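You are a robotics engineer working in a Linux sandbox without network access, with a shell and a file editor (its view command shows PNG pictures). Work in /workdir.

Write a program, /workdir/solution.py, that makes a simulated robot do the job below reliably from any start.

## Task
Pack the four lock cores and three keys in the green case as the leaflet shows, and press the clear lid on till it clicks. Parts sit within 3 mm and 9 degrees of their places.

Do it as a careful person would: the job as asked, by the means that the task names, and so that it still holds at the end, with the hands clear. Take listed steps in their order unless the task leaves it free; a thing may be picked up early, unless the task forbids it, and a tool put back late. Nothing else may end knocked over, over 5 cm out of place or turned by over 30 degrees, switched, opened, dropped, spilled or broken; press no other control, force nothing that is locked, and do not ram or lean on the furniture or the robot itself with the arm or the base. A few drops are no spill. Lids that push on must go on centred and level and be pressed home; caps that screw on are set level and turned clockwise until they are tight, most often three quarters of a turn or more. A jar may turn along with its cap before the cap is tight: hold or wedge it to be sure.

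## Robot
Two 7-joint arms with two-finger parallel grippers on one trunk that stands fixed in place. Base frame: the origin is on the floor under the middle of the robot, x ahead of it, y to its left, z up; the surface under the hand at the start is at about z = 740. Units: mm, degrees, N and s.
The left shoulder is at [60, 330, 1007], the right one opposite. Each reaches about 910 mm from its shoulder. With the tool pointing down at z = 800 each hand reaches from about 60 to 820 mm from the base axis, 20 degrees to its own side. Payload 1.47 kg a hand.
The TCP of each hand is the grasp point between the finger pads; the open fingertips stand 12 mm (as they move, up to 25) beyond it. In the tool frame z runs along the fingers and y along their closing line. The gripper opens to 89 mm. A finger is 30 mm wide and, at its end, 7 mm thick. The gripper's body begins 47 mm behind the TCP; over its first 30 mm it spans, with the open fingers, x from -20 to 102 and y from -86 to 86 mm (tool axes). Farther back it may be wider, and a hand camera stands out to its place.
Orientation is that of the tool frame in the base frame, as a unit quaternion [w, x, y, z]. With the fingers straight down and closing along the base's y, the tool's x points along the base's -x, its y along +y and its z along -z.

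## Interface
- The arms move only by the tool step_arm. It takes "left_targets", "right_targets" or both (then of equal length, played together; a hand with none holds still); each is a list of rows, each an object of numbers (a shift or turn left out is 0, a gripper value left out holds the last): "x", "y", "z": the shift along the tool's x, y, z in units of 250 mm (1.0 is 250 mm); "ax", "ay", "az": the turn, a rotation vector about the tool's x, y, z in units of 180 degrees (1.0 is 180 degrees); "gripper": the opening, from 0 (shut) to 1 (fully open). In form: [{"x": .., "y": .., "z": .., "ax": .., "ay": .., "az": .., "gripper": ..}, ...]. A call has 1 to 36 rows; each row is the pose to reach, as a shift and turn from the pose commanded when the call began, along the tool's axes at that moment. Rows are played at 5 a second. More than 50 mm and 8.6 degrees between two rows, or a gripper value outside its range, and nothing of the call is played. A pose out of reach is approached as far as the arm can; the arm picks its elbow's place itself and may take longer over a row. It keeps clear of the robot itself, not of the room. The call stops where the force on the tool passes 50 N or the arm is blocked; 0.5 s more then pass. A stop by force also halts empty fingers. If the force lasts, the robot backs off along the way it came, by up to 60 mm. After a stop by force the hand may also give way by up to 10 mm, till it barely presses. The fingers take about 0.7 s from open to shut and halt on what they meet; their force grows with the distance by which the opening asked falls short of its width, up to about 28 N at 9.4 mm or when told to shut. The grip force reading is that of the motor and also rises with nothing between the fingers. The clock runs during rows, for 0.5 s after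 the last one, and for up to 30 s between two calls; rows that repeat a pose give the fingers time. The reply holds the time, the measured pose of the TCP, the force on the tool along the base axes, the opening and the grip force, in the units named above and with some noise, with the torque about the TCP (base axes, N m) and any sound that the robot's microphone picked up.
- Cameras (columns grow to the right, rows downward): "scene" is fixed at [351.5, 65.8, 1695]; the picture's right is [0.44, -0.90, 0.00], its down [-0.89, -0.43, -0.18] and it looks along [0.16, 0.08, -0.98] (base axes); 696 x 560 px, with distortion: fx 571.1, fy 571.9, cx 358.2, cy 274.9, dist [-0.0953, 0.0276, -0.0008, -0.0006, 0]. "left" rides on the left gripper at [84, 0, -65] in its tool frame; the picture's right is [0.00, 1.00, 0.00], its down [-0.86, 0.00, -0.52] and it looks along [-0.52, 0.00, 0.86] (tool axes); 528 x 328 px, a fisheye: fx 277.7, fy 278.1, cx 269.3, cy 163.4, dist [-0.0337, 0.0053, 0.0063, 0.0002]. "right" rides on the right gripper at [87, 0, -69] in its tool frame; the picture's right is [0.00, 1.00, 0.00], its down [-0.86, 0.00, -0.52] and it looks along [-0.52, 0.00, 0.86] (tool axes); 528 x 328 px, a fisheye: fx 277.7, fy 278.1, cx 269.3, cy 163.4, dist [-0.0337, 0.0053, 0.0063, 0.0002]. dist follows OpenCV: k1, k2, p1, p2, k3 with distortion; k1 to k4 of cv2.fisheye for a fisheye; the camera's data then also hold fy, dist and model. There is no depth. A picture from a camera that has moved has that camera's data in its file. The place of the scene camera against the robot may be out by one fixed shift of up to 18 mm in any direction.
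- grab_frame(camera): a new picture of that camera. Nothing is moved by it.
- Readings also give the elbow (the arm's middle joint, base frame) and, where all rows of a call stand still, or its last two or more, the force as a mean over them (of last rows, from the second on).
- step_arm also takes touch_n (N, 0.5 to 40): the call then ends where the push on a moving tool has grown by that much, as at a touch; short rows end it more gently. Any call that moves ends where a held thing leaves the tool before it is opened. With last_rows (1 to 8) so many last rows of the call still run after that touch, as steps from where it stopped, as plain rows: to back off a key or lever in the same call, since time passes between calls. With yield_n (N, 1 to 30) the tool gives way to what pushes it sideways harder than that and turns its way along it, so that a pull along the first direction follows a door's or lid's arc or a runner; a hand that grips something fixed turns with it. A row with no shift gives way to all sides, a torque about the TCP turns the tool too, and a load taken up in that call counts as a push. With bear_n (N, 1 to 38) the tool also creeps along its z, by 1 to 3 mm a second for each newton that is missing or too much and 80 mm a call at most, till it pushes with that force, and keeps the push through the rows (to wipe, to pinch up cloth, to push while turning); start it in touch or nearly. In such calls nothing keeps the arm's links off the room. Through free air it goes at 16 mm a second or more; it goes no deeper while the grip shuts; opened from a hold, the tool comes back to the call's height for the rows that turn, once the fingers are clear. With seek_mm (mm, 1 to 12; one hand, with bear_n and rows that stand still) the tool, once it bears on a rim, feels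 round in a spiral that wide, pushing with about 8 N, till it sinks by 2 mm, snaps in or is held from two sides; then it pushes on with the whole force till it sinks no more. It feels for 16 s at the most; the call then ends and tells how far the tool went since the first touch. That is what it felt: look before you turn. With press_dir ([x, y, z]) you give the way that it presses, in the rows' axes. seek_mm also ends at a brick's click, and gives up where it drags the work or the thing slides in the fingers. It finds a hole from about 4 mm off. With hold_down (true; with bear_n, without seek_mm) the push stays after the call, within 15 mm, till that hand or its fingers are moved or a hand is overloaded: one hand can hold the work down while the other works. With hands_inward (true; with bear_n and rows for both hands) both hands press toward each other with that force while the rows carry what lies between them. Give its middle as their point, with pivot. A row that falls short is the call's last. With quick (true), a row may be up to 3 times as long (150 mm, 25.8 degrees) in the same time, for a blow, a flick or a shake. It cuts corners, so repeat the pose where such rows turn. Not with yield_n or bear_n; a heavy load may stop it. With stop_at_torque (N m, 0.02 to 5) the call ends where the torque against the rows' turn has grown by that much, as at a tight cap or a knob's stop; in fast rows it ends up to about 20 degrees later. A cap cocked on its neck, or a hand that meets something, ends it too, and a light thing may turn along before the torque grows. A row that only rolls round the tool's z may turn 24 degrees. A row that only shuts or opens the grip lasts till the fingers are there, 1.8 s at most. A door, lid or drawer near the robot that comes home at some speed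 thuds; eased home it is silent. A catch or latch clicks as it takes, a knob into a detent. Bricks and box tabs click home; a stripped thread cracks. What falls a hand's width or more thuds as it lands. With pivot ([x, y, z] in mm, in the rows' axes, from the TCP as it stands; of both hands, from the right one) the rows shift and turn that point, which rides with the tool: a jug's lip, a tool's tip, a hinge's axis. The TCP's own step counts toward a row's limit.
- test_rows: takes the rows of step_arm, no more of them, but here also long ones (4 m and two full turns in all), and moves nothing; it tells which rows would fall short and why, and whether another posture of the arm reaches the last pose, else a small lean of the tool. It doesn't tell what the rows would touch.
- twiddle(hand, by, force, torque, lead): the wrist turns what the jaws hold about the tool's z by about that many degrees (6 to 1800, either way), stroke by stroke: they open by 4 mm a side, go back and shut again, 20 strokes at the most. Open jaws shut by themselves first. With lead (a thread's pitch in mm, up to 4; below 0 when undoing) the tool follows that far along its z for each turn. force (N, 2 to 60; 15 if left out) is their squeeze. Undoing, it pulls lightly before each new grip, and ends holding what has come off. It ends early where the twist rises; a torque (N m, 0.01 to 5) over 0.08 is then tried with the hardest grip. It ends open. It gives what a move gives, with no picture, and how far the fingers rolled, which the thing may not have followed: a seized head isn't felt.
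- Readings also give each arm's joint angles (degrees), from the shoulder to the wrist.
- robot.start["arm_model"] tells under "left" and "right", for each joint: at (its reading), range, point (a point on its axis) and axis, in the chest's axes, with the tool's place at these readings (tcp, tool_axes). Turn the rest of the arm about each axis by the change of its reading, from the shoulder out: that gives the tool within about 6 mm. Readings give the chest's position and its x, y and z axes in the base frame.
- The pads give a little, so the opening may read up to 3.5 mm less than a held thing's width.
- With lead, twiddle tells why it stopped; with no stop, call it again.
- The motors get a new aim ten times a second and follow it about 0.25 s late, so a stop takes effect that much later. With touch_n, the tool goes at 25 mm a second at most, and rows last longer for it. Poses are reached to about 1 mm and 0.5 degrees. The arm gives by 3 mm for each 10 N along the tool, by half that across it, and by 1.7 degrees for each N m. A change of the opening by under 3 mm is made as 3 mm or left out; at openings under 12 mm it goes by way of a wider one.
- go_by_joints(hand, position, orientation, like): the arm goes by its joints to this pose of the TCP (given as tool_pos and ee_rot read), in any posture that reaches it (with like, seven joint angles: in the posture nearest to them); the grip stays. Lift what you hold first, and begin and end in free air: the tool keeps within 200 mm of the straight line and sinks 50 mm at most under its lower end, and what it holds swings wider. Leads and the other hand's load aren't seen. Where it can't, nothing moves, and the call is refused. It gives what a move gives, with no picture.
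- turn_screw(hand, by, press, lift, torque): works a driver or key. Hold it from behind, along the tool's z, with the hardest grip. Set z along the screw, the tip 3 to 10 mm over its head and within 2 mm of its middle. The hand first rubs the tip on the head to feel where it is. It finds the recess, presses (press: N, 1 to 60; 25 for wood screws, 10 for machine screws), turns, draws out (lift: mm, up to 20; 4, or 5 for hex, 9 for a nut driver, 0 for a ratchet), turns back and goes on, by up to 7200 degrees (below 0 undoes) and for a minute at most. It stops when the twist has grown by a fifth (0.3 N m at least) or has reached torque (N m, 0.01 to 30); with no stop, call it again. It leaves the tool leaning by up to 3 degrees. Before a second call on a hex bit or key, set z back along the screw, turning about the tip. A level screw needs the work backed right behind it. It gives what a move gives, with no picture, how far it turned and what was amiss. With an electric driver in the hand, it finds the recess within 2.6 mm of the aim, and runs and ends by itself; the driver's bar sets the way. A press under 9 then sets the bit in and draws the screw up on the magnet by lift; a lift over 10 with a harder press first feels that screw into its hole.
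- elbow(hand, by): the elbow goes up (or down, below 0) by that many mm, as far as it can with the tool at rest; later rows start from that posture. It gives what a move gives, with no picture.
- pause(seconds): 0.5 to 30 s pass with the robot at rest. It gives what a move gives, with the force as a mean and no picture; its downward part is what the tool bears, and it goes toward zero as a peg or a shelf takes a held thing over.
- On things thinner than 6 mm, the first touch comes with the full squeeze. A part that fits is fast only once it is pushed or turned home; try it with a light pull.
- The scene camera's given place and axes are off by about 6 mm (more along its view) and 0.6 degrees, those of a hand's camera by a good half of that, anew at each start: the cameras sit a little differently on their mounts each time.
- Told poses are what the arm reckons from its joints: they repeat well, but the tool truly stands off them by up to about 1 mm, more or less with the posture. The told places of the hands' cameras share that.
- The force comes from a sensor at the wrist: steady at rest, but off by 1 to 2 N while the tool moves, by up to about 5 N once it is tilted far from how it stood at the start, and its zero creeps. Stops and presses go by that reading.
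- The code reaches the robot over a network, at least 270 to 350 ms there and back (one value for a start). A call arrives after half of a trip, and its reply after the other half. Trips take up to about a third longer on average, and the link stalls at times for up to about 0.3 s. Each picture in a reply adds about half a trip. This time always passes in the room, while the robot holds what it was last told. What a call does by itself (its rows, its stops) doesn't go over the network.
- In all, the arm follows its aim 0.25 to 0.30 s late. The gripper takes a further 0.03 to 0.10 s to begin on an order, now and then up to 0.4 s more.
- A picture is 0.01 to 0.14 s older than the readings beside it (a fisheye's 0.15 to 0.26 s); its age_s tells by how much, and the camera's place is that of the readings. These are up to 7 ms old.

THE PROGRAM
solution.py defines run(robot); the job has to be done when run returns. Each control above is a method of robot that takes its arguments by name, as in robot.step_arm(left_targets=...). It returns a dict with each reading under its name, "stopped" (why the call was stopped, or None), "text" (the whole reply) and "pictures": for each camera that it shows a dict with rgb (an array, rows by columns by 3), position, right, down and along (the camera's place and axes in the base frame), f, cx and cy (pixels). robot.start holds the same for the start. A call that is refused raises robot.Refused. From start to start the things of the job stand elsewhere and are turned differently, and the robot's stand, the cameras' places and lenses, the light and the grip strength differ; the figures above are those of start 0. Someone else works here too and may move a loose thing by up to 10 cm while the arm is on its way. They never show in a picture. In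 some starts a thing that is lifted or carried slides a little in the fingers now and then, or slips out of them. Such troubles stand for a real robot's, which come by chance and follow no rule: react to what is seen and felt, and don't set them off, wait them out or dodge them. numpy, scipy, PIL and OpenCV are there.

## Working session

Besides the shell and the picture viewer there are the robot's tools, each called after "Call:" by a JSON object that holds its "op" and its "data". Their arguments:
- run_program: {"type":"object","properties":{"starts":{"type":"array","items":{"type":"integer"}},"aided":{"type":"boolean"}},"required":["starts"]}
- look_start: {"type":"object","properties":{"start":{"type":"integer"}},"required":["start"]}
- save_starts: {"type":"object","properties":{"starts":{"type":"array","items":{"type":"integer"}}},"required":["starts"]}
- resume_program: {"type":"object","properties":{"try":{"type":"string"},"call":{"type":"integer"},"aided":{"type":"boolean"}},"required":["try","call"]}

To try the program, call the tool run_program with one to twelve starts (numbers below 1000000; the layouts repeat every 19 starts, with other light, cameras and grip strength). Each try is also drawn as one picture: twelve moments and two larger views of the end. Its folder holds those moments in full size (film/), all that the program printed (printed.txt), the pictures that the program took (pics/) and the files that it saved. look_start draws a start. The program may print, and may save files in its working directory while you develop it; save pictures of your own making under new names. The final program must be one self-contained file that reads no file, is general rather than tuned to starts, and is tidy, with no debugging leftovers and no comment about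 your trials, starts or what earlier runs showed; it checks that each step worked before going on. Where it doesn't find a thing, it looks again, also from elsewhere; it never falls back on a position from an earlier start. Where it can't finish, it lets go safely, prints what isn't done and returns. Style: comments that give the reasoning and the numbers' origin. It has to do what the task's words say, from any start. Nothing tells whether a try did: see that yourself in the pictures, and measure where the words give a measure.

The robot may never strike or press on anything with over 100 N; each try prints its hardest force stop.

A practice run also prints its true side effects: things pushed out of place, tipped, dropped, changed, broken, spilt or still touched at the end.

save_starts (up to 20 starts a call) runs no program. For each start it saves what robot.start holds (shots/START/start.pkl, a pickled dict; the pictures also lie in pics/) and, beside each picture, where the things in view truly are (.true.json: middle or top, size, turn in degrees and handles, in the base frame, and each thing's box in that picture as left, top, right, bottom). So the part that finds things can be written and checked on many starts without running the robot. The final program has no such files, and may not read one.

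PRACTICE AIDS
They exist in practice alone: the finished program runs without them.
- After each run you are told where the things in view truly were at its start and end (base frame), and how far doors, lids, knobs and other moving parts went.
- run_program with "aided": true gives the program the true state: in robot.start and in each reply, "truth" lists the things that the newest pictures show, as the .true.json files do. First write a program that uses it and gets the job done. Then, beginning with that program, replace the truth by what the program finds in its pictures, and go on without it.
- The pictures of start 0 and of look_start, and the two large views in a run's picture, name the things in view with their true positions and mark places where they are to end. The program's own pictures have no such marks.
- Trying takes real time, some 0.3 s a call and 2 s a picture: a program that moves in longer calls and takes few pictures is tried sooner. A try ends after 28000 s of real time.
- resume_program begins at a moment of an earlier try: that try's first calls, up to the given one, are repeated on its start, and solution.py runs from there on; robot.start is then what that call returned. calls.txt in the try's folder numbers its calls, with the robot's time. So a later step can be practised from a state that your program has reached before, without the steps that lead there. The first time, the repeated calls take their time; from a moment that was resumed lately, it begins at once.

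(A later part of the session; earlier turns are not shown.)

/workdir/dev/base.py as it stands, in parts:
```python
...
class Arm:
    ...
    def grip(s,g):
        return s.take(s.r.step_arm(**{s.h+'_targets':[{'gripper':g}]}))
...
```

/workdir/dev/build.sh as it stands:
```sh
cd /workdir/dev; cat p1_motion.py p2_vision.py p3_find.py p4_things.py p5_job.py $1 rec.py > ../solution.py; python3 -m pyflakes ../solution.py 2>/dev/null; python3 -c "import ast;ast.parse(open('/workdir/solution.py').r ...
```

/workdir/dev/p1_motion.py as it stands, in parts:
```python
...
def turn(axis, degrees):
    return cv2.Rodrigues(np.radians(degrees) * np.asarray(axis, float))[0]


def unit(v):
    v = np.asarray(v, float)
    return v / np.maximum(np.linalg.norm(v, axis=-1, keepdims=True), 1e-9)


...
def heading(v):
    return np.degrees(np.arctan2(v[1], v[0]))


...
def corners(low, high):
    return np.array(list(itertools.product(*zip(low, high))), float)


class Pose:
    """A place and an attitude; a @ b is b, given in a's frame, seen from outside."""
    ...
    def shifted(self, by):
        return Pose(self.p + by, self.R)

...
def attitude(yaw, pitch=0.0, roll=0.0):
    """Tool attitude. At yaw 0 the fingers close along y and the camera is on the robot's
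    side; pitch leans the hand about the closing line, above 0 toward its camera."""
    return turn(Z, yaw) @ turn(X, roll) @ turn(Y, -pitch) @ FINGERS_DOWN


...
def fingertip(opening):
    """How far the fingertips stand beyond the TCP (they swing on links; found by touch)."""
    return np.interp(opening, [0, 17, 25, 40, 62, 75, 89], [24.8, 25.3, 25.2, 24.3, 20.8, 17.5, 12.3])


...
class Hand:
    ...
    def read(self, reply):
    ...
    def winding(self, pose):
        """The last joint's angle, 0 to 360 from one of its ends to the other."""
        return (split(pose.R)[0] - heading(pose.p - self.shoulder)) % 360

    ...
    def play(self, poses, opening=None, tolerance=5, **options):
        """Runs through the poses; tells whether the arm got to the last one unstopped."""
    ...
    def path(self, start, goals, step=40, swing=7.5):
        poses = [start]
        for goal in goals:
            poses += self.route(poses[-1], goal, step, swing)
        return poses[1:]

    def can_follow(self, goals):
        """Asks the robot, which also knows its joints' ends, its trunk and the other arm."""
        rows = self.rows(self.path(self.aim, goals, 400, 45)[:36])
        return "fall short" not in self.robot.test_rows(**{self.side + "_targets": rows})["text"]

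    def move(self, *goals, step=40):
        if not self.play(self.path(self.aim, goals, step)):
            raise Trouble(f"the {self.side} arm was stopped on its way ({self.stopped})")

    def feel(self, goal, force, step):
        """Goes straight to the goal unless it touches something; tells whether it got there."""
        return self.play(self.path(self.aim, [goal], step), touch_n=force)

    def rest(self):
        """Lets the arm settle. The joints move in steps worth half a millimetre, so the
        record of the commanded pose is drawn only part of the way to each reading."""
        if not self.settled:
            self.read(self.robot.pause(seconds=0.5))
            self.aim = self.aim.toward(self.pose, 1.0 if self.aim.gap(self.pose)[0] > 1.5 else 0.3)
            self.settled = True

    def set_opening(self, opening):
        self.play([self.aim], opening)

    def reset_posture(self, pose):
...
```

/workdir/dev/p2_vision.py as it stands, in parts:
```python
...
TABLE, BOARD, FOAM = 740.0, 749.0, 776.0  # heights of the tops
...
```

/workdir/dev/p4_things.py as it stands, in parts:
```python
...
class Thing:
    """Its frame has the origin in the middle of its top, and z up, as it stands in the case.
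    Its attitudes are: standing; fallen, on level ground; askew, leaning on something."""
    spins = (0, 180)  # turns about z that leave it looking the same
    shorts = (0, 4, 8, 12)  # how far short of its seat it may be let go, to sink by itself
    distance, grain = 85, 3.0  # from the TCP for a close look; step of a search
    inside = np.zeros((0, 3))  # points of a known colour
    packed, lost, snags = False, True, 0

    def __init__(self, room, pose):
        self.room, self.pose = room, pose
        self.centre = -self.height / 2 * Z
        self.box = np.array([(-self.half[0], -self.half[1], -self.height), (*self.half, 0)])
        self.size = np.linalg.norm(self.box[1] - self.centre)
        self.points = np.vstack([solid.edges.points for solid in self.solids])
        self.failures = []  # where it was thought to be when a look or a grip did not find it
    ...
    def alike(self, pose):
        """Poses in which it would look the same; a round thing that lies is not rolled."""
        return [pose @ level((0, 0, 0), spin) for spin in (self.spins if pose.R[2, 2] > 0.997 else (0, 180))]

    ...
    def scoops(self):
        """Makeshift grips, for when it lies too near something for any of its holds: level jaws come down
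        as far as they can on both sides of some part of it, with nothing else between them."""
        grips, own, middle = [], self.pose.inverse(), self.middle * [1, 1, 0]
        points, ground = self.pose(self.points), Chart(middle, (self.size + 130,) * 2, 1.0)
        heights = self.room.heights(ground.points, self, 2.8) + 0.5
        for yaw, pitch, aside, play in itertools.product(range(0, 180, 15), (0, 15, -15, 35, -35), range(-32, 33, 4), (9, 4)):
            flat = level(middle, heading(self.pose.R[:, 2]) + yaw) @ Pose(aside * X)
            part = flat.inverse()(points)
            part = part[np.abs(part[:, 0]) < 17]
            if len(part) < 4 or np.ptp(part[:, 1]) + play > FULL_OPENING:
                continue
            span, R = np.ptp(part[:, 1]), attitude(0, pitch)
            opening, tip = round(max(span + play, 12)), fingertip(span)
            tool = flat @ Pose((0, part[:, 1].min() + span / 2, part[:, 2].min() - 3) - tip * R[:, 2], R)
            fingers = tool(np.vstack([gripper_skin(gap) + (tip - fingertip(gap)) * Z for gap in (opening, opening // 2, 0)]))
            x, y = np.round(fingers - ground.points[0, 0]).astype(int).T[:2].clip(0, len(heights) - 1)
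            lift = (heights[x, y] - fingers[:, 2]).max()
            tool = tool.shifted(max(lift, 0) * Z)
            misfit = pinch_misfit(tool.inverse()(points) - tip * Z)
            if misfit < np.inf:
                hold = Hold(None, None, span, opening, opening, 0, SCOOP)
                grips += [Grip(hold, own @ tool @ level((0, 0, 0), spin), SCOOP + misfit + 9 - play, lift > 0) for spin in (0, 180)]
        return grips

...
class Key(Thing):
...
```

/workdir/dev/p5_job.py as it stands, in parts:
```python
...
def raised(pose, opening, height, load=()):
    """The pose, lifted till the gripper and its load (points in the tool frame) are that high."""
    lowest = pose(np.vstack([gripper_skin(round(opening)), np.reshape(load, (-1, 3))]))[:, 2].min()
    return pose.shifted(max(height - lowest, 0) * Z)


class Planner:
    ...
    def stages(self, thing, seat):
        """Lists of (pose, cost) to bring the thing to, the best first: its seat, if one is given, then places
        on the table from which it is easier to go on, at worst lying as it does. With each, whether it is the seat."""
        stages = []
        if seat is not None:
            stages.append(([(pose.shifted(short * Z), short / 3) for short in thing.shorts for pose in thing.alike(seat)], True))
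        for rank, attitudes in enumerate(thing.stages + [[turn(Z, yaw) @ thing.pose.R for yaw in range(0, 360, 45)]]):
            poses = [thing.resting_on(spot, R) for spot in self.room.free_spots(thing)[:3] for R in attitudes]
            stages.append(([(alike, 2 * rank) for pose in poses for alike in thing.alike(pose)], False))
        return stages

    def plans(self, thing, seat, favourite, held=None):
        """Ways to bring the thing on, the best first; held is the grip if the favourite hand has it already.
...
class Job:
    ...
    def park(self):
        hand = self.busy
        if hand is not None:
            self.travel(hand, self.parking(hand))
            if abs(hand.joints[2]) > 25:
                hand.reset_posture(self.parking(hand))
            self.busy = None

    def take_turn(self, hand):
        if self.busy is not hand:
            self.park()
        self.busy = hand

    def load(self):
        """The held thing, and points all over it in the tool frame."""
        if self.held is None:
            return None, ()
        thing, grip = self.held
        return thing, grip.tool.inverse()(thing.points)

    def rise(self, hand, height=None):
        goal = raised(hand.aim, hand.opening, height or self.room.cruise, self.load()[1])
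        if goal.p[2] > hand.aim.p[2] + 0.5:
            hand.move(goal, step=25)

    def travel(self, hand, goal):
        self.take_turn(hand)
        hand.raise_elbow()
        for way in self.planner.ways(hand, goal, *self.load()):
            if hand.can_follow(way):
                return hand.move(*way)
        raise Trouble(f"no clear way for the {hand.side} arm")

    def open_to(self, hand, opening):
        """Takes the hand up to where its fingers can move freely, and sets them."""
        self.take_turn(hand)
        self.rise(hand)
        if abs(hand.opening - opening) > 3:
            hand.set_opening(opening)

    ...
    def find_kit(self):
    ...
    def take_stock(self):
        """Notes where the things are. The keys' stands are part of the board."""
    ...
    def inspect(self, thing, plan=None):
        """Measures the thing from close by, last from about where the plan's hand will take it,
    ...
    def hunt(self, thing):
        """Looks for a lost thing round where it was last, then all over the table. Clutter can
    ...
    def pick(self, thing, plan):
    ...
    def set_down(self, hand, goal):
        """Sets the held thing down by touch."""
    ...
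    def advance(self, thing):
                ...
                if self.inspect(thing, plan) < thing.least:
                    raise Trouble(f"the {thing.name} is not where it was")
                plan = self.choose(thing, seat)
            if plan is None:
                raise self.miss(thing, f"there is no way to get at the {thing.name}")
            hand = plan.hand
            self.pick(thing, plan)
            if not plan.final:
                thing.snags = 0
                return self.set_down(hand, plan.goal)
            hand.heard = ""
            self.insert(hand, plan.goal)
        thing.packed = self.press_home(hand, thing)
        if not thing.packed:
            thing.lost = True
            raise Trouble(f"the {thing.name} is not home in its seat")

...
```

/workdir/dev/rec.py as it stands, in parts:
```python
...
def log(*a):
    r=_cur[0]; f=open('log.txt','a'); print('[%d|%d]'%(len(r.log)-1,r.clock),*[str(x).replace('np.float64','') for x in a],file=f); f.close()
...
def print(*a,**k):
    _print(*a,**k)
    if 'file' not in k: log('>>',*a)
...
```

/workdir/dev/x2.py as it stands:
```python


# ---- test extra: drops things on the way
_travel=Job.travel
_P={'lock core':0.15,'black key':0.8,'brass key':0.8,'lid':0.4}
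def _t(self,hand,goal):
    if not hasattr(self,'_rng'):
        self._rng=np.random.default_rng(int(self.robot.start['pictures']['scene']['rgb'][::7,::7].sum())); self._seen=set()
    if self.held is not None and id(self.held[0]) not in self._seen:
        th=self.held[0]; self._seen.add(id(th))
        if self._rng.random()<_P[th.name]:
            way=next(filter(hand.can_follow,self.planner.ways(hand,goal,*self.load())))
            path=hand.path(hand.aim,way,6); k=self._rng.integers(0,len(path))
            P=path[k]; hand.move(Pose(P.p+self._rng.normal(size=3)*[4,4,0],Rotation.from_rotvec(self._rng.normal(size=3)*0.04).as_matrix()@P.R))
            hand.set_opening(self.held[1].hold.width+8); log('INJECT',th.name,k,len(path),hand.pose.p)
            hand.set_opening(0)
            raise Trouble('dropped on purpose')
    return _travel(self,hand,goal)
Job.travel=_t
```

View /workdir/start0/pics/000_scene.png

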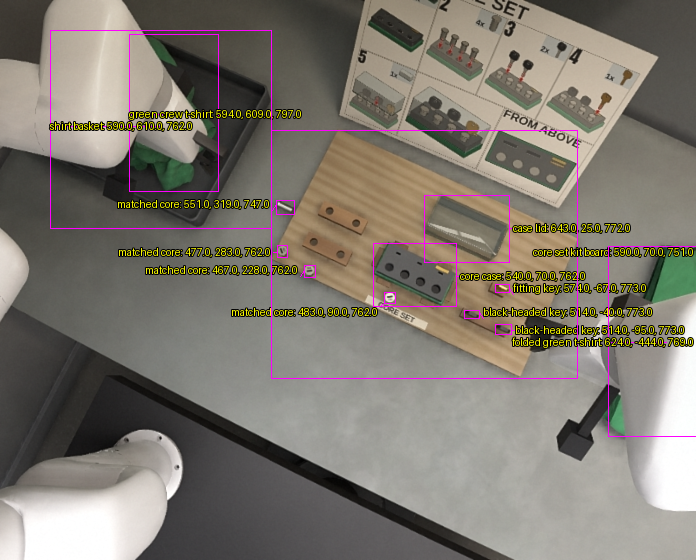

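```bash
cd /workdir; grep -n "refused\|plan black" runs/020_start103/log.txt | cut -c1-200 | head -30; python3 - <<'E'
import pickle
L=pickle.load(open('/workdir/runs/020_start103/log.pkl','rb'))
n=0
for i,(f,k,e) in enumerate(L):
    if f=='test_rows' and 'fall short' in e.get('text','') and 'choose' in e.get('tag',[]):
        print(i,e['text'][:500]); n+=1
        if n>3: break
E
```

```text
64:[397|637] plan black key right hold 0 0 5.0  final True cost 1.7 pick (-90, 3, 0) place (-90, 0, 0) goal [15. 38. 31.]
66:[407|649] plan black key right hold 0 0 5.0  final True cost 1.7 pick (90, 3, 0) place (90, 0, 0) goal [15. 38. 31.]
73:[457|732] plan black key right hold 2 10 7.2  final False cost 20.5 pick (-152, 0, 0) place (-25, 0, 0) goal [-171.7  130.2  -33.5]
76:[474|762] plan black key right hold 1 2 21.6 low final True cost 22.2 pick (155, 65, -65) place (0, 25, 25) goal [15. 38. 39.]
78:[492|786] plan black key right hold 1 2 21.6 low final True cost 22.2 pick (155, 65, -65) place (0, 25, 25) goal [15. 38. 39.]
89:[534|857] plan black key right hold 0 0 5.0  final True cost 1.7 pick (-90, 3, 0) place (-90, 0, 0) goal [15. -0. 31.]
91:[544|870] plan black key right hold 0 0 5.0  final True cost 1.7 pick (-90, 3, 0) place (-90, 0, 0) goal [15. -0. 31.]
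97:[594|950] refused left (180, 65, -65) (0, 25, 25)
98:[595|950] refused left (180, 65, -65) (0, 25, 25)
99:[598|952] plan black key right hold 1 4 21.6 low final False cost 17.9 pick (180, 6, 6) place (-155, 6, 6) goal [-171.7  109.9  -33.5]
103:[618|983] refused left (-155, 65, -65) (0, 25, 25)
104:[619|983] refused left (-155, 65, -65) (0, 25, 25)
105:[622|985] plan black key right hold 1 2 21.6 low final False cost 10.3 pick (-155, 0, 0) place (-155, 0, 0) goal [-171.7  109.9  -33.5]
107:[642|1018] refused left (-157, 65, -65) (0, 25, 25)
108:[643|1018] refused left (-157, 65, -65) (0, 25, 25)
109:[646|1020] plan black key right hold 1 2 21.6 low final False cost 10.6 pick (-157, 0, 0) place (-155, 0, 0) goal [-171.7  109.9  -33.5]
113:[666|1050] refused left (-155, 65, -65) (0, 25, 25)
114:[667|1050] refused left (-155, 65, -65) (0, 25, 25)
115:[670|1052] plan black key right hold 1 2 21.6 low final False cost 10.3 pick (-155, 0, 0) place (-155, 0, 0) goal [-171.7  109.9  -33.5]
117:[693|1088] refused left (-156, 65, -65) (0, 25, 25)
118:[694|1088] refused left (-156, 65, -65) (0, 25, 25)
119:[697|1090] plan black key right hold 1 2 21.6 low final False cost 10.5 pick (-156, 0, 0) place (-155, 0, 0) goal [-171.7  109.9  -33.5]
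123:[717|1120] refused left (-155, 65, -65) (0, 25, 25)
124:[718|1120] refused left (-155, 65, -65) (0, 25, 25)
125:[721|1123] plan black key right hold 1 2 21.6 low final False cost 10.3 pick (-155, 0, 0) place (-155, 0, 0) goal [-171.7  109.9  -33.5]
127:[741|1154] refused left (-156, 65, -65) (0, 25, 25)
128:[742|1154] refused left (-156, 65, -65) (0, 25, 25)
129:[745|1156] plan black key right hold 1 2 21.6 low final False cost 10.6 pick (-156, 0, 0) place (-155, 0, 0) goal [-171.7  109.9  -33.5]
133:[765|1188] refused left (-155, 65, -65) (0, 25, 25)
134:[766|1188] refused left (-155, 65, -65) (0, 25, 25)
594 left hand would fall short: row 3, 4, 5, 6, 8, 9, 10, 11 (row 3: joint 7 at its end (1 is at the shoulder); short by 75.0 mm and 13.0 degrees; another posture of the arm reaches the last pose)
595 left hand would fall short: row 3, 4, 5, 6, 8, 9, 10, 11 (row 3: joint 7 at its end (1 is at the shoulder); short by 75.0 mm and 13.0 degrees; another posture of the arm reaches the last pose)
618 left hand would fall short: row 3, 4, 5, 6, 9, 10, 11 (row 3: joint 2, 7 at its end (1 is at the shoulder); short by 73.0 mm and 22.0 degrees; another posture of the arm reaches the last pose)
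619 left hand would fall short: row 3, 4, 5, 6, 9, 10, 11 (row 3: joint 2, 7 at its end (1 is at the shoulder); short by 73.0 mm and 22.0 degrees; another posture of the arm reaches the last pose)
```

```bash
cd /workdir/dev; cat rp.py | head -60; cat t_16.py; cat t_30.py
```

```text
# helpers to rebuild views and room from a logged run of the full program
from ds import *
def att(p):
    y,l=split(p.R); return (int(round(y)),int(round(np.degrees(np.linalg.norm(l)))),int(round(np.degrees(np.arcsin(-p.R[2,0])))))
def log(*a): print(*a)
class Run:
    def __init__(s,name):
        s.L=L=lg.load(name); s.shots=[]; last=L[0][2]
        for i,(n,a,r) in enumerate(L):
            if n!='grab_frame':
                if 'left_tool_pos' in r: last=r
                continue
            c=a['camera']
            if c!='scene': s.shots.append(dict(i=i,tag=r['tag'],cam=c,pic=r['pictures'][c],truth=r.get('truth'),tool=toolpose(last,c),opening=last[c+'_gripper_width']))
        class R: start=L[0][2]
        s.hands={k:Hand(R,k) for k in('left','right')}
        f='/workdir/dev/cache_%s.pkl'%name.split('/')[-1]
        if __import__('os').path.exists(f): cal=pickle.load(open(f,'rb'))
        else:
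            cal={}; board=find_board([View(lg.rgb([r for n,a,r in L if n=='grab_frame'][0]['pictures']['scene']))]); g=board@Pose((-50,0,27))
            for k in('right','left'):
                sh=[x for x in s.shots if x['cam']==k and 'calibrate' in x['tag']][:5]; g=spot_case(view(sh[0]),g,60)
                m,g=calibrate([view(x) for x in sh[1:]],g); cal[k]=(m.fix.p,m.fix.R,m.cast,g.p,g.R)
            pickle.dump(cal,open(f,'wb'))
        for k,v in cal.items(): s.hands[k].mount=Mount(Pose(*v[:2]),v[2]); s.hands[k].case=Pose(*v[3:])
        s.room=Room(s.hands['left'].case)
    def view(s,x):
        if isinstance(x,int): x=[y for y in s.shots if y['i']==x][0]
        v=view(x,s.hands[x['cam']].mount); v.shot=x; return v
    def views(s,a,b,tag=None): return [s.view(x) for x in s.shots if a<=x['i']<=b and (tag is None or tag in x['tag'])]
from ins import *
D=drops(); P={**pickle.load(open('poses0.pkl','rb')),**pickle.load(open('poses1.pkl','rb'))}
def simulate(room,H,t,seat):
    pl=Planner(room,H); out=[]
    for k in range(5):
        plan=next(pl.plans(t,seat,H[0]),None)
        if plan is None:
            dr=pl.drag(t)
            if dr is None: out.append('NONE'); break
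            out.append('drag %s %s'%(dr[2].round()[:2].astype(int).tolist(),att(dr[1])[::2])); t.pose=t.pose.shifted(dr[2]); continue
        g=plan.grip; out.append('%s h%d%s %.0f %s>%s%s'%(plan.hand.side[0],[h is g.hold for h in t.holds].index(True),'L'*int(g.low),plan.cost,att(plan.pick)[::2],att(plan.place)[::2],' s%d'%round(plan.goal.p[2]-seat.p[2]) if plan.final else ''))
        t.pose=plan.goal
        if plan.final: break
    return ' | '.join(out).replace(', ',',')
def packed(room,t):
    room.things=[t]; t.lost=False
    n={'lock core':2,'black key':5,'brass key':6,'lid':7}[t.name]
    for i in range(n):
        u=make(['core']*4+['black']*2+['brass'] and (['core']*4+['black']*2+['brass'])[i],room); u.pose=u.nests()[i if i<4 else i-4]; u.lost=False; u.packed=True; room.things.append(u)
    return t.nests()[{'lock core':2,'black key':1,'brass key':2,'lid':0}[t.name]]
if __name__=='__main__':
  for k in sorted(P):
    if k%2!=int(sys.argv[1]) or k not in (24,45): continue
    d=D[k]; r=d['run']; t=make(d['name'],r.room); t.pose=Pose(*P[k]); seat=packed(r.room,t); t0=time.time()
    r.room.leaflet=r.room.board@Pose((175,0,-9))
    rel=r.room.case.inverse()(t.middle).round().astype(int).tolist()
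    print(k,d['name'][:3],int(r.room.case.p[0]),rel,int(d['tilt']),simulate(r.room,list(r.hands.values()),t,seat),'%.0fs'%(time.time()-t0))
from phys import *
import t_16
def load():
    return [x for i in range(4) for x in pickle.load(open('rest%d.pkl'%i,'rb'))]
def top(room,t,txt='',extra=None,sc=2.2,half=50):
    im=np.full((int(2*half*sc),)*2+(3,),120,np.uint8); c=t.middle
    px=lambda P:np.round((half-(np.array(P)[...,[1,0]]-c[[1,0]]))*sc).astype(np.int32)
    for b in sorted(room.blocks(t),key=lambda b:b.top):
        g=int(np.clip(110+(b.top-740)*2.3,0,255)); hx,hy=b.half_x+b.radius,b.half_y+b.radius
        if b.radius: cv2.circle(im,tuple(px([b.x,b.y]).tolist()),int(b.radius*sc),(g,g,g),-1)
        else: cv2.fillConvexPoly(im,px(level((b.x,b.y,0),b.yaw)([(hx,hy,0),(hx,-hy,0),(-hx,-hy,0),(-hx,hy,0)])),(g,g,g))
    P=t.pose(t.points); z0=P[:,2].min()
    for p,q in zip(px(P),P): k=min((q[2]-z0)/20,1); cv2.circle(im,tuple(p.tolist()),1,(int(255*k),0,int(255*(1-k))),-1)
    if extra is not None:
        for p in px(extra): cv2.circle(im,tuple(p.tolist()),1,(0,200,0),-1)
    cv2.putText(im,txt,(3,14),0,.42,(255,255,0),1); return im
SC={}
def setup(x,run='019_start94'):
    name,n,p,R,sp=x
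    if (name,n,run) not in SC: SC[name,n,run]=scene(name,run,n)
    r,room,t,seat=SC[name,n,run]; t.pose=room.case@Pose(p,R)
    if name=='core': z=t.pose.R[:,2]; t.pose=Pose(t.pose.p,turn(Z,heading(z))@turn(Y,np.degrees(np.arccos(z[2]))))
    return r,room,t,seat
if __name__=='__main__':
    res=[]; part=int(sys.argv[1])
    for k,x in enumerate(load()):
        if k%2!=part or x[4]>20: continue
        r,room,t,seat=setup(x); H=list(r.hands.values()); t0=time.time()
        plan=next(Planner(room,H).plans(t,seat,H[1]),None)
        res.append((k,t.name,None if plan is None else ([h is plan.grip.hold for h in t.holds]+[True]).index(True),plan and plan.final,plan and (plan.cost,plan.grip.cost,plan.pick.p,plan.pick.R,plan.grip.hold.opening),time.time()-t0))
    pickle.dump(res,open('cov%d.pkl'%part,'wb'))
```

```bash
cd /workdir/dev; cp p4_things.py old/p4_c6.py; cp p5_job.py old/p5_c6.py; cp p1_motion.py old/p1_c6.py
python3 - <<'E'
import re
s=open('p1_motion.py').read()
s=s.replace("""        self.play([self.aim], opening)
""","""        self.play([self.aim], opening, tolerance=20)  # fingers that shut on the ground push the arm up
""")
open('p1_motion.py','w').write(s)
s=open('p4_things.py').read()
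s=s.replace("packed, lost, snags = False, True, 0","packed, lost, snags, moves = False, True, 0, 0")
open('p4_things.py','w').write(s)
s=open('p5_job.py').read()
s=s.replace("""            stages.append(([(alike, 2 * rank) for pose in poses for alike in thing.alike(pose)], False))
""","""            # If it has been moved before, that place did not help: chance gets a say in the next.
            extras = 2 * rank + self.rng.uniform(0, 6 * thing.moves, len(poses))
            stages.append(([(alike, extra) for pose, extra in zip(poses, extras) for alike in thing.alike(pose)], False))
""")
s=s.replace("""                thing.snags = 0
                return self.set_down""","""                thing.snags, thing.moves = 0, thing.moves + 1
                return self.set_down""")
open('p5_job.py','w').write(s)
E
cat > x4.py <<'E'


# ---- test extra: grips on a flat brass key
def _run4(self):
    self.find_kit(); self.take_stock(); room=self.room
    key=[t for t in room.things if t.name=='brass key'][0]; hand=self.hands[1]
    def place_flat():
        for plan in self.planner.plans(key,None,hand):
            if plan.hand is not hand or abs(plan.goal.R[2,0])<0.9: continue
            self.take_turn(hand)
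            over=[raised(p,plan.grip.hold.opening,room.cruise) for p in (plan.pick,plan.place)]
            if hand.can_follow([over[0],plan.pick,over[0],over[1],plan.place]): return plan
    Key.stages=[[turn(Z,yaw)@turn(Y,-90) for yaw in (0,25,-25)]]
    self.inspect(key,place_flat()); plan=place_flat(); self.pick(key,plan); self.set_down(hand,plan.goal)
    tests=[(z,w,p,c,g) for z,w in ((-36,7.2),(-10,21.6)) for p,c in ((0,0),(6,11),(6,3),(15,11),(35,12),(35,9)) for g in (-0.6,0.3,-2)]
    tests=[t for t in tests if t[0]==-36 or t[4]==-0.6]
    for z,w,pitch,c,g in tests:
        key.lost=True
        if self.inspect(key)<0.5: self.hunt(key)
        point,axis=key.pose(z*Z),key.pose.R[:,1]
        R=min((attitude(heading(s*axis)-90,q*pitch) for s in (1,-1) for q in (1,-1)),key=lambda R:abs(hand.winding(Pose(point,R))-180)/100-(R[:,2]@key.pose.R[:,2]>0))
        cs=corners((-15,0,fingertip(w)),(15,0,fingertip(w)))@R.T; low=cs[cs[:,2].argmin()]
        mid=cs.mean(0); u=unit((low-mid)*[1,1,0]) if pitch else 0*Z
        foot=np.r_[point[:2],TABLE+0.5]+(15-c)*u*(pitch>0)
        pose=Pose(foot-(low if pitch else mid),R)
        self.open_to(hand,w+9); self.travel(hand,pose.shifted(30*Z))
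        swing=fingertip(w)-fingertip(hand.opening)
        if hand.feel(pose.shifted(3*Z),4,5) and not hand.feel(pose.shifted(-(3+swing)*Z),2.5,0.7):
            gr=hand.pose.p[2]-pose.p[2]; hand.move(hand.aim.shifted((swing+g)*Z))
        else: gr=99
        hand.rest(); f0=hand.force.copy(); z0=hand.pose.p[2]; hand.set_opening(0); o1=hand.opening; f1=hand.force.copy(); z1=hand.pose.p[2]
        a=hand.aim; hand.play(hand.path(a,[a.shifted(12*Z)],6),tolerance=20); o2=hand.opening
        hand.play(hand.path(hand.aim,[a.shifted(2*Z)],6),tolerance=20); hand.set_opening(w+10)
        print('T',z,pitch,c,g,'ground',round(gr,1),'fz',f0[2],f1[2],'dz',round(z0-pose.p[2],1),round(z1-z0,1),'open',o1,o2)
        self.rise(hand)
    self.park()
Job.run=_run4
E
sh build.sh x4.py
```

```text
(no output)
```

Call:
{"op": "run_program", "data": {"starts": [1,3], "aided": true}}

```text
start 1: the program ran to its end; ended at 1318 s after 825 calls; force stops 0; side effects: none; picture: runs/023_start1/film.png
truly, at the start (base frame, mm): matched core middle [500.0, 263.0, 753.0], turned -137.0 degrees; matched core middle [605.0, 274.0, 753.0], turned 62.0 degrees; matched core middle [504.0, 223.0, 753.0], turned -69.0 degrees; matched core middle [586.0, 187.0, 762.0], turned -63.0 degrees; black-headed key middle [564.0, -140.0, 773.0], turned -90.0 degrees; black-headed key middle [564.0, -195.0, 773.0], turned -90.0 degrees; fitting key middle [624.0, -167.0, 773.0], turned -90.0 degrees; case lid middle [686.0, -23.0, 772.0], turned -80.0 degrees; core case middle [590.0, -30.0, 762.0], turned -90.0 degrees; core set kit board middle [640.0, -30.0, 751.0], turned -90.0 degrees
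truly, at the end (base frame, mm): matched core middle [500.0, 263.0, 753.0], turned -137.0 degrees; matched core middle [605.0, 274.0, 753.0], turned 62.0 degrees; matched core middle [504.0, 223.0, 753.0], turned -69.0 degrees; matched core middle [586.0, 187.0, 762.0], turned -63.0 degrees; black-headed key middle [564.0, -140.0, 773.0], turned -90.0 degrees; black-headed key middle [564.0, -195.0, 773.0], turned -90.0 degrees; fitting key middle [432.0, 8.0, 741.0], turned -143.0 degrees; case lid middle [686.0, -23.0, 772.0], turned -80.0 degrees; green crew t-shirt middle [644.0, 509.0, 797.0], its own corners (two of the hem, then the upper outer ends) [[552.0, 545.0, 746.0], [591.0, 515.0, 745.0], [536.0, 420.0, 754.0], [555.0, 480.0, 745.0]], the middle of its top edge [682.0, 504.0, 841.0], 11% lying open; shirt basket middle [640.0, 510.0, 762.0], turned 90.0 degrees; folded green t-shirt middle [674.0, -544.0, 769.0], turned -89.0 degrees; folded green t-shirt middle [691.0, -539.0, 749.0], turned -91.0 degrees
T -36 0 0 -0.6 ground -0.2 fz 3.1 4.8 dz -0.3 1.3 open 0.0 0.0
T -36 0 0 0.3 ground -0.2 fz 0.4 2.6 dz -0.1 0.9 open 0.0 0.0
T -36 0 0 -2 ground -0.1 fz 4.3 6.7 dz -0.1 0.9 open 0.0 0.0
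T -36 6 11 -0.6 ground -0.2 fz 2.9 3.1 dz -0.3 0.0 open 6.8 6.8
T -36 6 11 0.3 ground -0.3 fz 0.8 0.8 dz -0.3 0.3 open 6.8 6.8
T -36 6 11 -2 ground -0.4 fz 4.5 4.3 dz -0.5 0.3 open 6.8 6.8
T -36 6 3 -0.6 ground -0.1 fz 2.7 2.3 dz -0.1 -0.4 open 6.8 6.8
T -36 6 3 0.3 ground -0.4 fz 0.5 0.3 dz -0.4 -0.1 open 6.5 6.5
T -36 6 3 -2 ground -0.2 fz 4.2 3.9 dz -0.3 -0.6 open 6.8 6.8
T -36 15 11 -0.6 ground -0.3 fz 3.0 2.4 dz -0.3 -0.4 open 7.2 7.2
T -36 15 11 0.3 ground -0.4 fz 0.7 0.5 dz -0.4 -0.1 open 6.8 6.8
T -36 15 11 -2 ground -0.3 fz 4.7 3.8 dz -0.4 -0.4 open 6.8 6.8
T -36 35 12 -0.6 ground -0.4 fz 2.8 2.5 dz -0.5 -0.3 open 6.8 6.8
T -36 35 12 0.3 ground -0.2 fz -0.1 -0.2 dz -0.2 0.0 open 6.8 6.8
T -36 35 12 -2 ground -0.4 fz 4.3 3.8 dz -0.5 -0.3 open 7.2 7.2
T -36 35 9 -0.6 ground -0.5 fz 2.6 2.4 dz -0.6 -0.3 open 7.2 7.2
T -36 35 9 0.3 ground -0.5 fz 0.4 -0.2 dz -0.5 0.0 open 6.8 6.8
T -36 35 9 -2 ground -0.4 fz 4.6 3.7 dz -0.5 -0.2 open 6.8 6.8
T -10 0 0 -0.6 ground -1.0 fz 1.0 2.1 dz -1.0 0.5 open 22.0 22.0
T -10 6 11 -0.6 ground -1.1 fz 0.8 1.9 dz -1.1 0.5 open 22.0 22.0
T -10 6 3 -0.6 ground -0.7 fz 0.9 1.8 dz -0.7 0.0 open 21.6 21.6
T -10 15 11 -0.6 ground -0.8 fz 1.2 1.9 dz -0.8 0.3 open 22.0 22.0
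T -10 35 12 -0.6 ground -0.9 fz 0.2 1.2 dz -0.9 0.3 open 22.0 22.0
T -10 35 9 -0.6 ground -1.0 fz 0.4 1.3 dz -1.0 0.4 open 22.0 22.0
The cores and keys are packed and the lid has clicked.

start 3: the program ran to its end; ended at 1319 s after 813 calls; force stops 0; side effects: none; picture: runs/023_start3/film.png
truly, at the start (base frame, mm): matched core middle [478.0, 217.0, 753.0], turned -21.0 degrees; matched core middle [522.0, -233.0, 762.0], turned -48.0 degrees; matched core middle [527.0, 228.0, 753.0], turned -33.0 degrees; matched core middle [469.0, -28.0, 762.0], turned 42.0 degrees; black-headed key middle [514.0, -140.0, 773.0], turned -90.0 degrees; black-headed key middle [514.0, -195.0, 773.0], turned -90.0 degrees; fitting key middle [574.0, -167.0, 773.0], turned -90.0 degrees; case lid middle [617.0, -12.0, 772.0], turned 95.0 degrees; core case middle [540.0, -30.0, 762.0], turned -90.0 degrees; core set kit board middle [590.0, -30.0, 751.0], turned -90.0 degrees
truly, at the end (base frame, mm): matched core middle [478.0, 217.0, 753.0], turned -21.0 degrees; matched core middle [522.0, -233.0, 762.0], turned -48.0 degrees; matched core middle [527.0, 228.0, 753.0], turned -33.0 degrees; matched core middle [469.0, -28.0, 762.0], turned 42.0 degrees; black-headed key middle [514.0, -140.0, 773.0], turned -90.0 degrees; black-headed key middle [514.0, -195.0, 773.0], turned -90.0 degrees; fitting key middle [386.0, 8.0, 741.0], turned -123.0 degrees; case lid middle [617.0, -12.0, 772.0], turned 95.0 degrees; green crew t-shirt middle [594.0, 509.0, 797.0], its own corners (two of the hem, then the upper outer ends) [[502.0, 545.0, 746.0], [541.0, 515.0, 745.0], [486.0, 420.0, 754.0], [505.0, 480.0, 745.0]], the middle of its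 top edge [632.0, 504.0, 841.0], 11% lying open; folded green t-shirt middle [624.0, -544.0, 769.0], turned -89.0 degrees; shirt basket middle [590.0, 510.0, 762.0], turned 90.0 degrees; folded green t-shirt middle [641.0, -539.0, 749.0], turned -91.0 degrees
T -36 0 0 -0.6 ground 0.2 fz 2.1 4.4 dz 0.2 1.0 open 0.0 0.0
T -36 0 0 0.3 ground -0.0 fz -0.4 2.4 dz -0.0 1.3 open 0.0 0.0
T -36 0 0 -2 ground -0.0 fz 3.9 6.7 dz -0.0 1.4 open 0.4 0.0
T -36 6 11 -0.6 ground 0.3 fz 1.5 1.6 dz 0.1 0.1 open 6.8 6.8
T -36 6 11 0.3 ground 0.4 fz -0.7 -0.9 dz 0.4 0.1 open 6.5 6.5
T -36 6 11 -2 ground 0.3 fz 2.7 2.4 dz -0.0 0.1 open 6.8 6.8
T -36 6 3 -0.6 ground 0.1 fz 1.6 0.5 dz -0.0 -0.4 open 6.8 6.8
T -36 6 3 0.3 ground 0.1 fz -1.2 -1.4 dz 0.1 -0.1 open 6.8 6.8
T -36 6 3 -2 ground -0.0 fz 3.0 3.5 dz -0.0 -0.5 open 6.8 6.8
T -36 15 11 -0.6 ground 0.1 fz 0.7 0.4 dz 0.1 -0.4 open 6.8 6.8
T -36 15 11 0.3 ground -0.1 fz -1.7 -2.0 dz -0.1 0.0 open 6.8 6.8
T -36 15 11 -2 ground 0.1 fz 2.0 1.1 dz -0.0 -0.4 open 6.8 6.8
T -36 35 12 -0.6 ground 99 fz -3.3 -3.3 dz 6.9 0.0 open 0.0 0.0
T -36 35 12 0.3 ground 99 fz -3.4 -3.4 dz 7.2 0.0 open 0.0 0.0
T -36 35 12 -2 ground 99 fz -0.9 -3.4 dz 7.3 0.0 open 0.0 0.0
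T -36 35 9 -0.6 ground 99 fz -3.2 -3.2 dz 7.6 0.0 open 0.0 0.0
T -36 35 9 0.3 ground 99 fz -3.2 -3.1 dz 7.7 0.0 open 0.0 0.0
T -36 35 9 -2 ground 99 fz -2.3 -2.0 dz 7.5 0.3 open 0.0 0.0
T -10 0 0 -0.6 ground -0.4 fz -1.0 0.2 dz -0.4 0.4 open 22.0 22.0
T -10 6 11 -0.6 ground -0.7 fz -1.2 -0.5 dz -0.7 0.3 open 22.0 22.0
T -10 6 3 -0.6 ground -0.5 fz -1.3 -0.4 dz -0.5 0.3 open 22.0 22.0
T -10 15 11 -0.6 ground -0.7 fz -1.6 -0.9 dz -0.7 0.3 open 22.0 0.0
T -10 35 12 -0.6 ground -0.4 fz -2.7 -2.0 dz -0.4 0.2 open 22.0 22.0
T -10 35 9 -0.6 ground -0.5 fz -2.8 -2.1 dz -0.5 0.3 open 22.0 22.0
The cores and keys are packed and the lid has clicked.
```

```bash
cd /workdir/dev; python3 - <<'E'
s=open('p4_things.py').read()
s=s.replace("""        for yaw, pitch, aside, play in itertools.product(range(0, 180, 15), (0, 15, -15, 35, -35), range(-32, 33, 4), (9, 4)):
""","""        pitches = 6, -6, 18, -18, 35, -35  # never 0: fingertips that lie flat on the ground ride over a key's blade
        for yaw, pitch, aside, play in itertools.product(range(0, 180, 15), pitches, range(-32, 33, 4), (9, 4)):
""")
open('p4_things.py','w').write(s)
E
cat t_31.py | head -30; sh build.sh; (timeout 560 python3 t_30.py 0 & timeout 560 python3 t_30.py 1; wait); python3 t_31.py | tail -20
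```

```text
from t_30 import *
import collections
res=sorted(pickle.load(open('cov0.pkl','rb'))+pickle.load(open('cov1.pkl','rb'))); D=load()
for n in ('black key','brass key','lock core'): print(n,sorted(collections.Counter((str(h),f) for k,m,h,f,c,t in res if m==n).items(),key=str),np.mean([x[5] for x in res if x[1]==n]).round(1))
ims=[]
for k,m,h,f,c,_ in res:
    if h is None: r,room,t,seat=setup(D[k]); ims.append(top(room,t,'%d %s t%d z%d'%(k,m[:3],np.degrees(np.arccos(t.pose.R[2,2])),t.middle[2]),sc=1.7,half=45))
print(len(ims)); save('a.png',tile(ims[:80],10))

ims=[]; S=sorted([x for x in res if x[2]==2],key=lambda x:-x[4][1]); print(np.percentile([x[4][1] for x in S],[10,50,75,90,100]).round(1))
for k,m,h,f,c,_ in S[:30]+S[30::max(1,len(S)//30)]:
    r,room,t,seat=setup(D[k]); P=Pose(c[2],c[3]); sk=gripper_skin(c[4]); sk=P(sk[sk[:,2]>fingertip(c[4])-1])
    ims.append(top(room,t,'%d t%d c%.0f/%.0f p%d'%(k,np.degrees(np.arccos(t.pose.R[2,2])),c[1],c[0],att(P)[2]),sk,sc=1.7,half=45))
save('b.png',tile(ims[:60],10))
black key [(('1', False), 74), (('1', True), 19), (('2', False), 107)] 0.6
brass key [(('1', False), 46), (('1', True), 2), (('2', False), 50), (('None', None), 2)] 0.5
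lock core [(('0', False), 61), (('0', True), 7), (('1', False), 7), (('2', False), 19)] 1.3
2
[12.9 21.5 32.  40.  96.1]
```

```bash
cd /workdir/dev; sh build.sh x2.py
```

```text
(no output)
```

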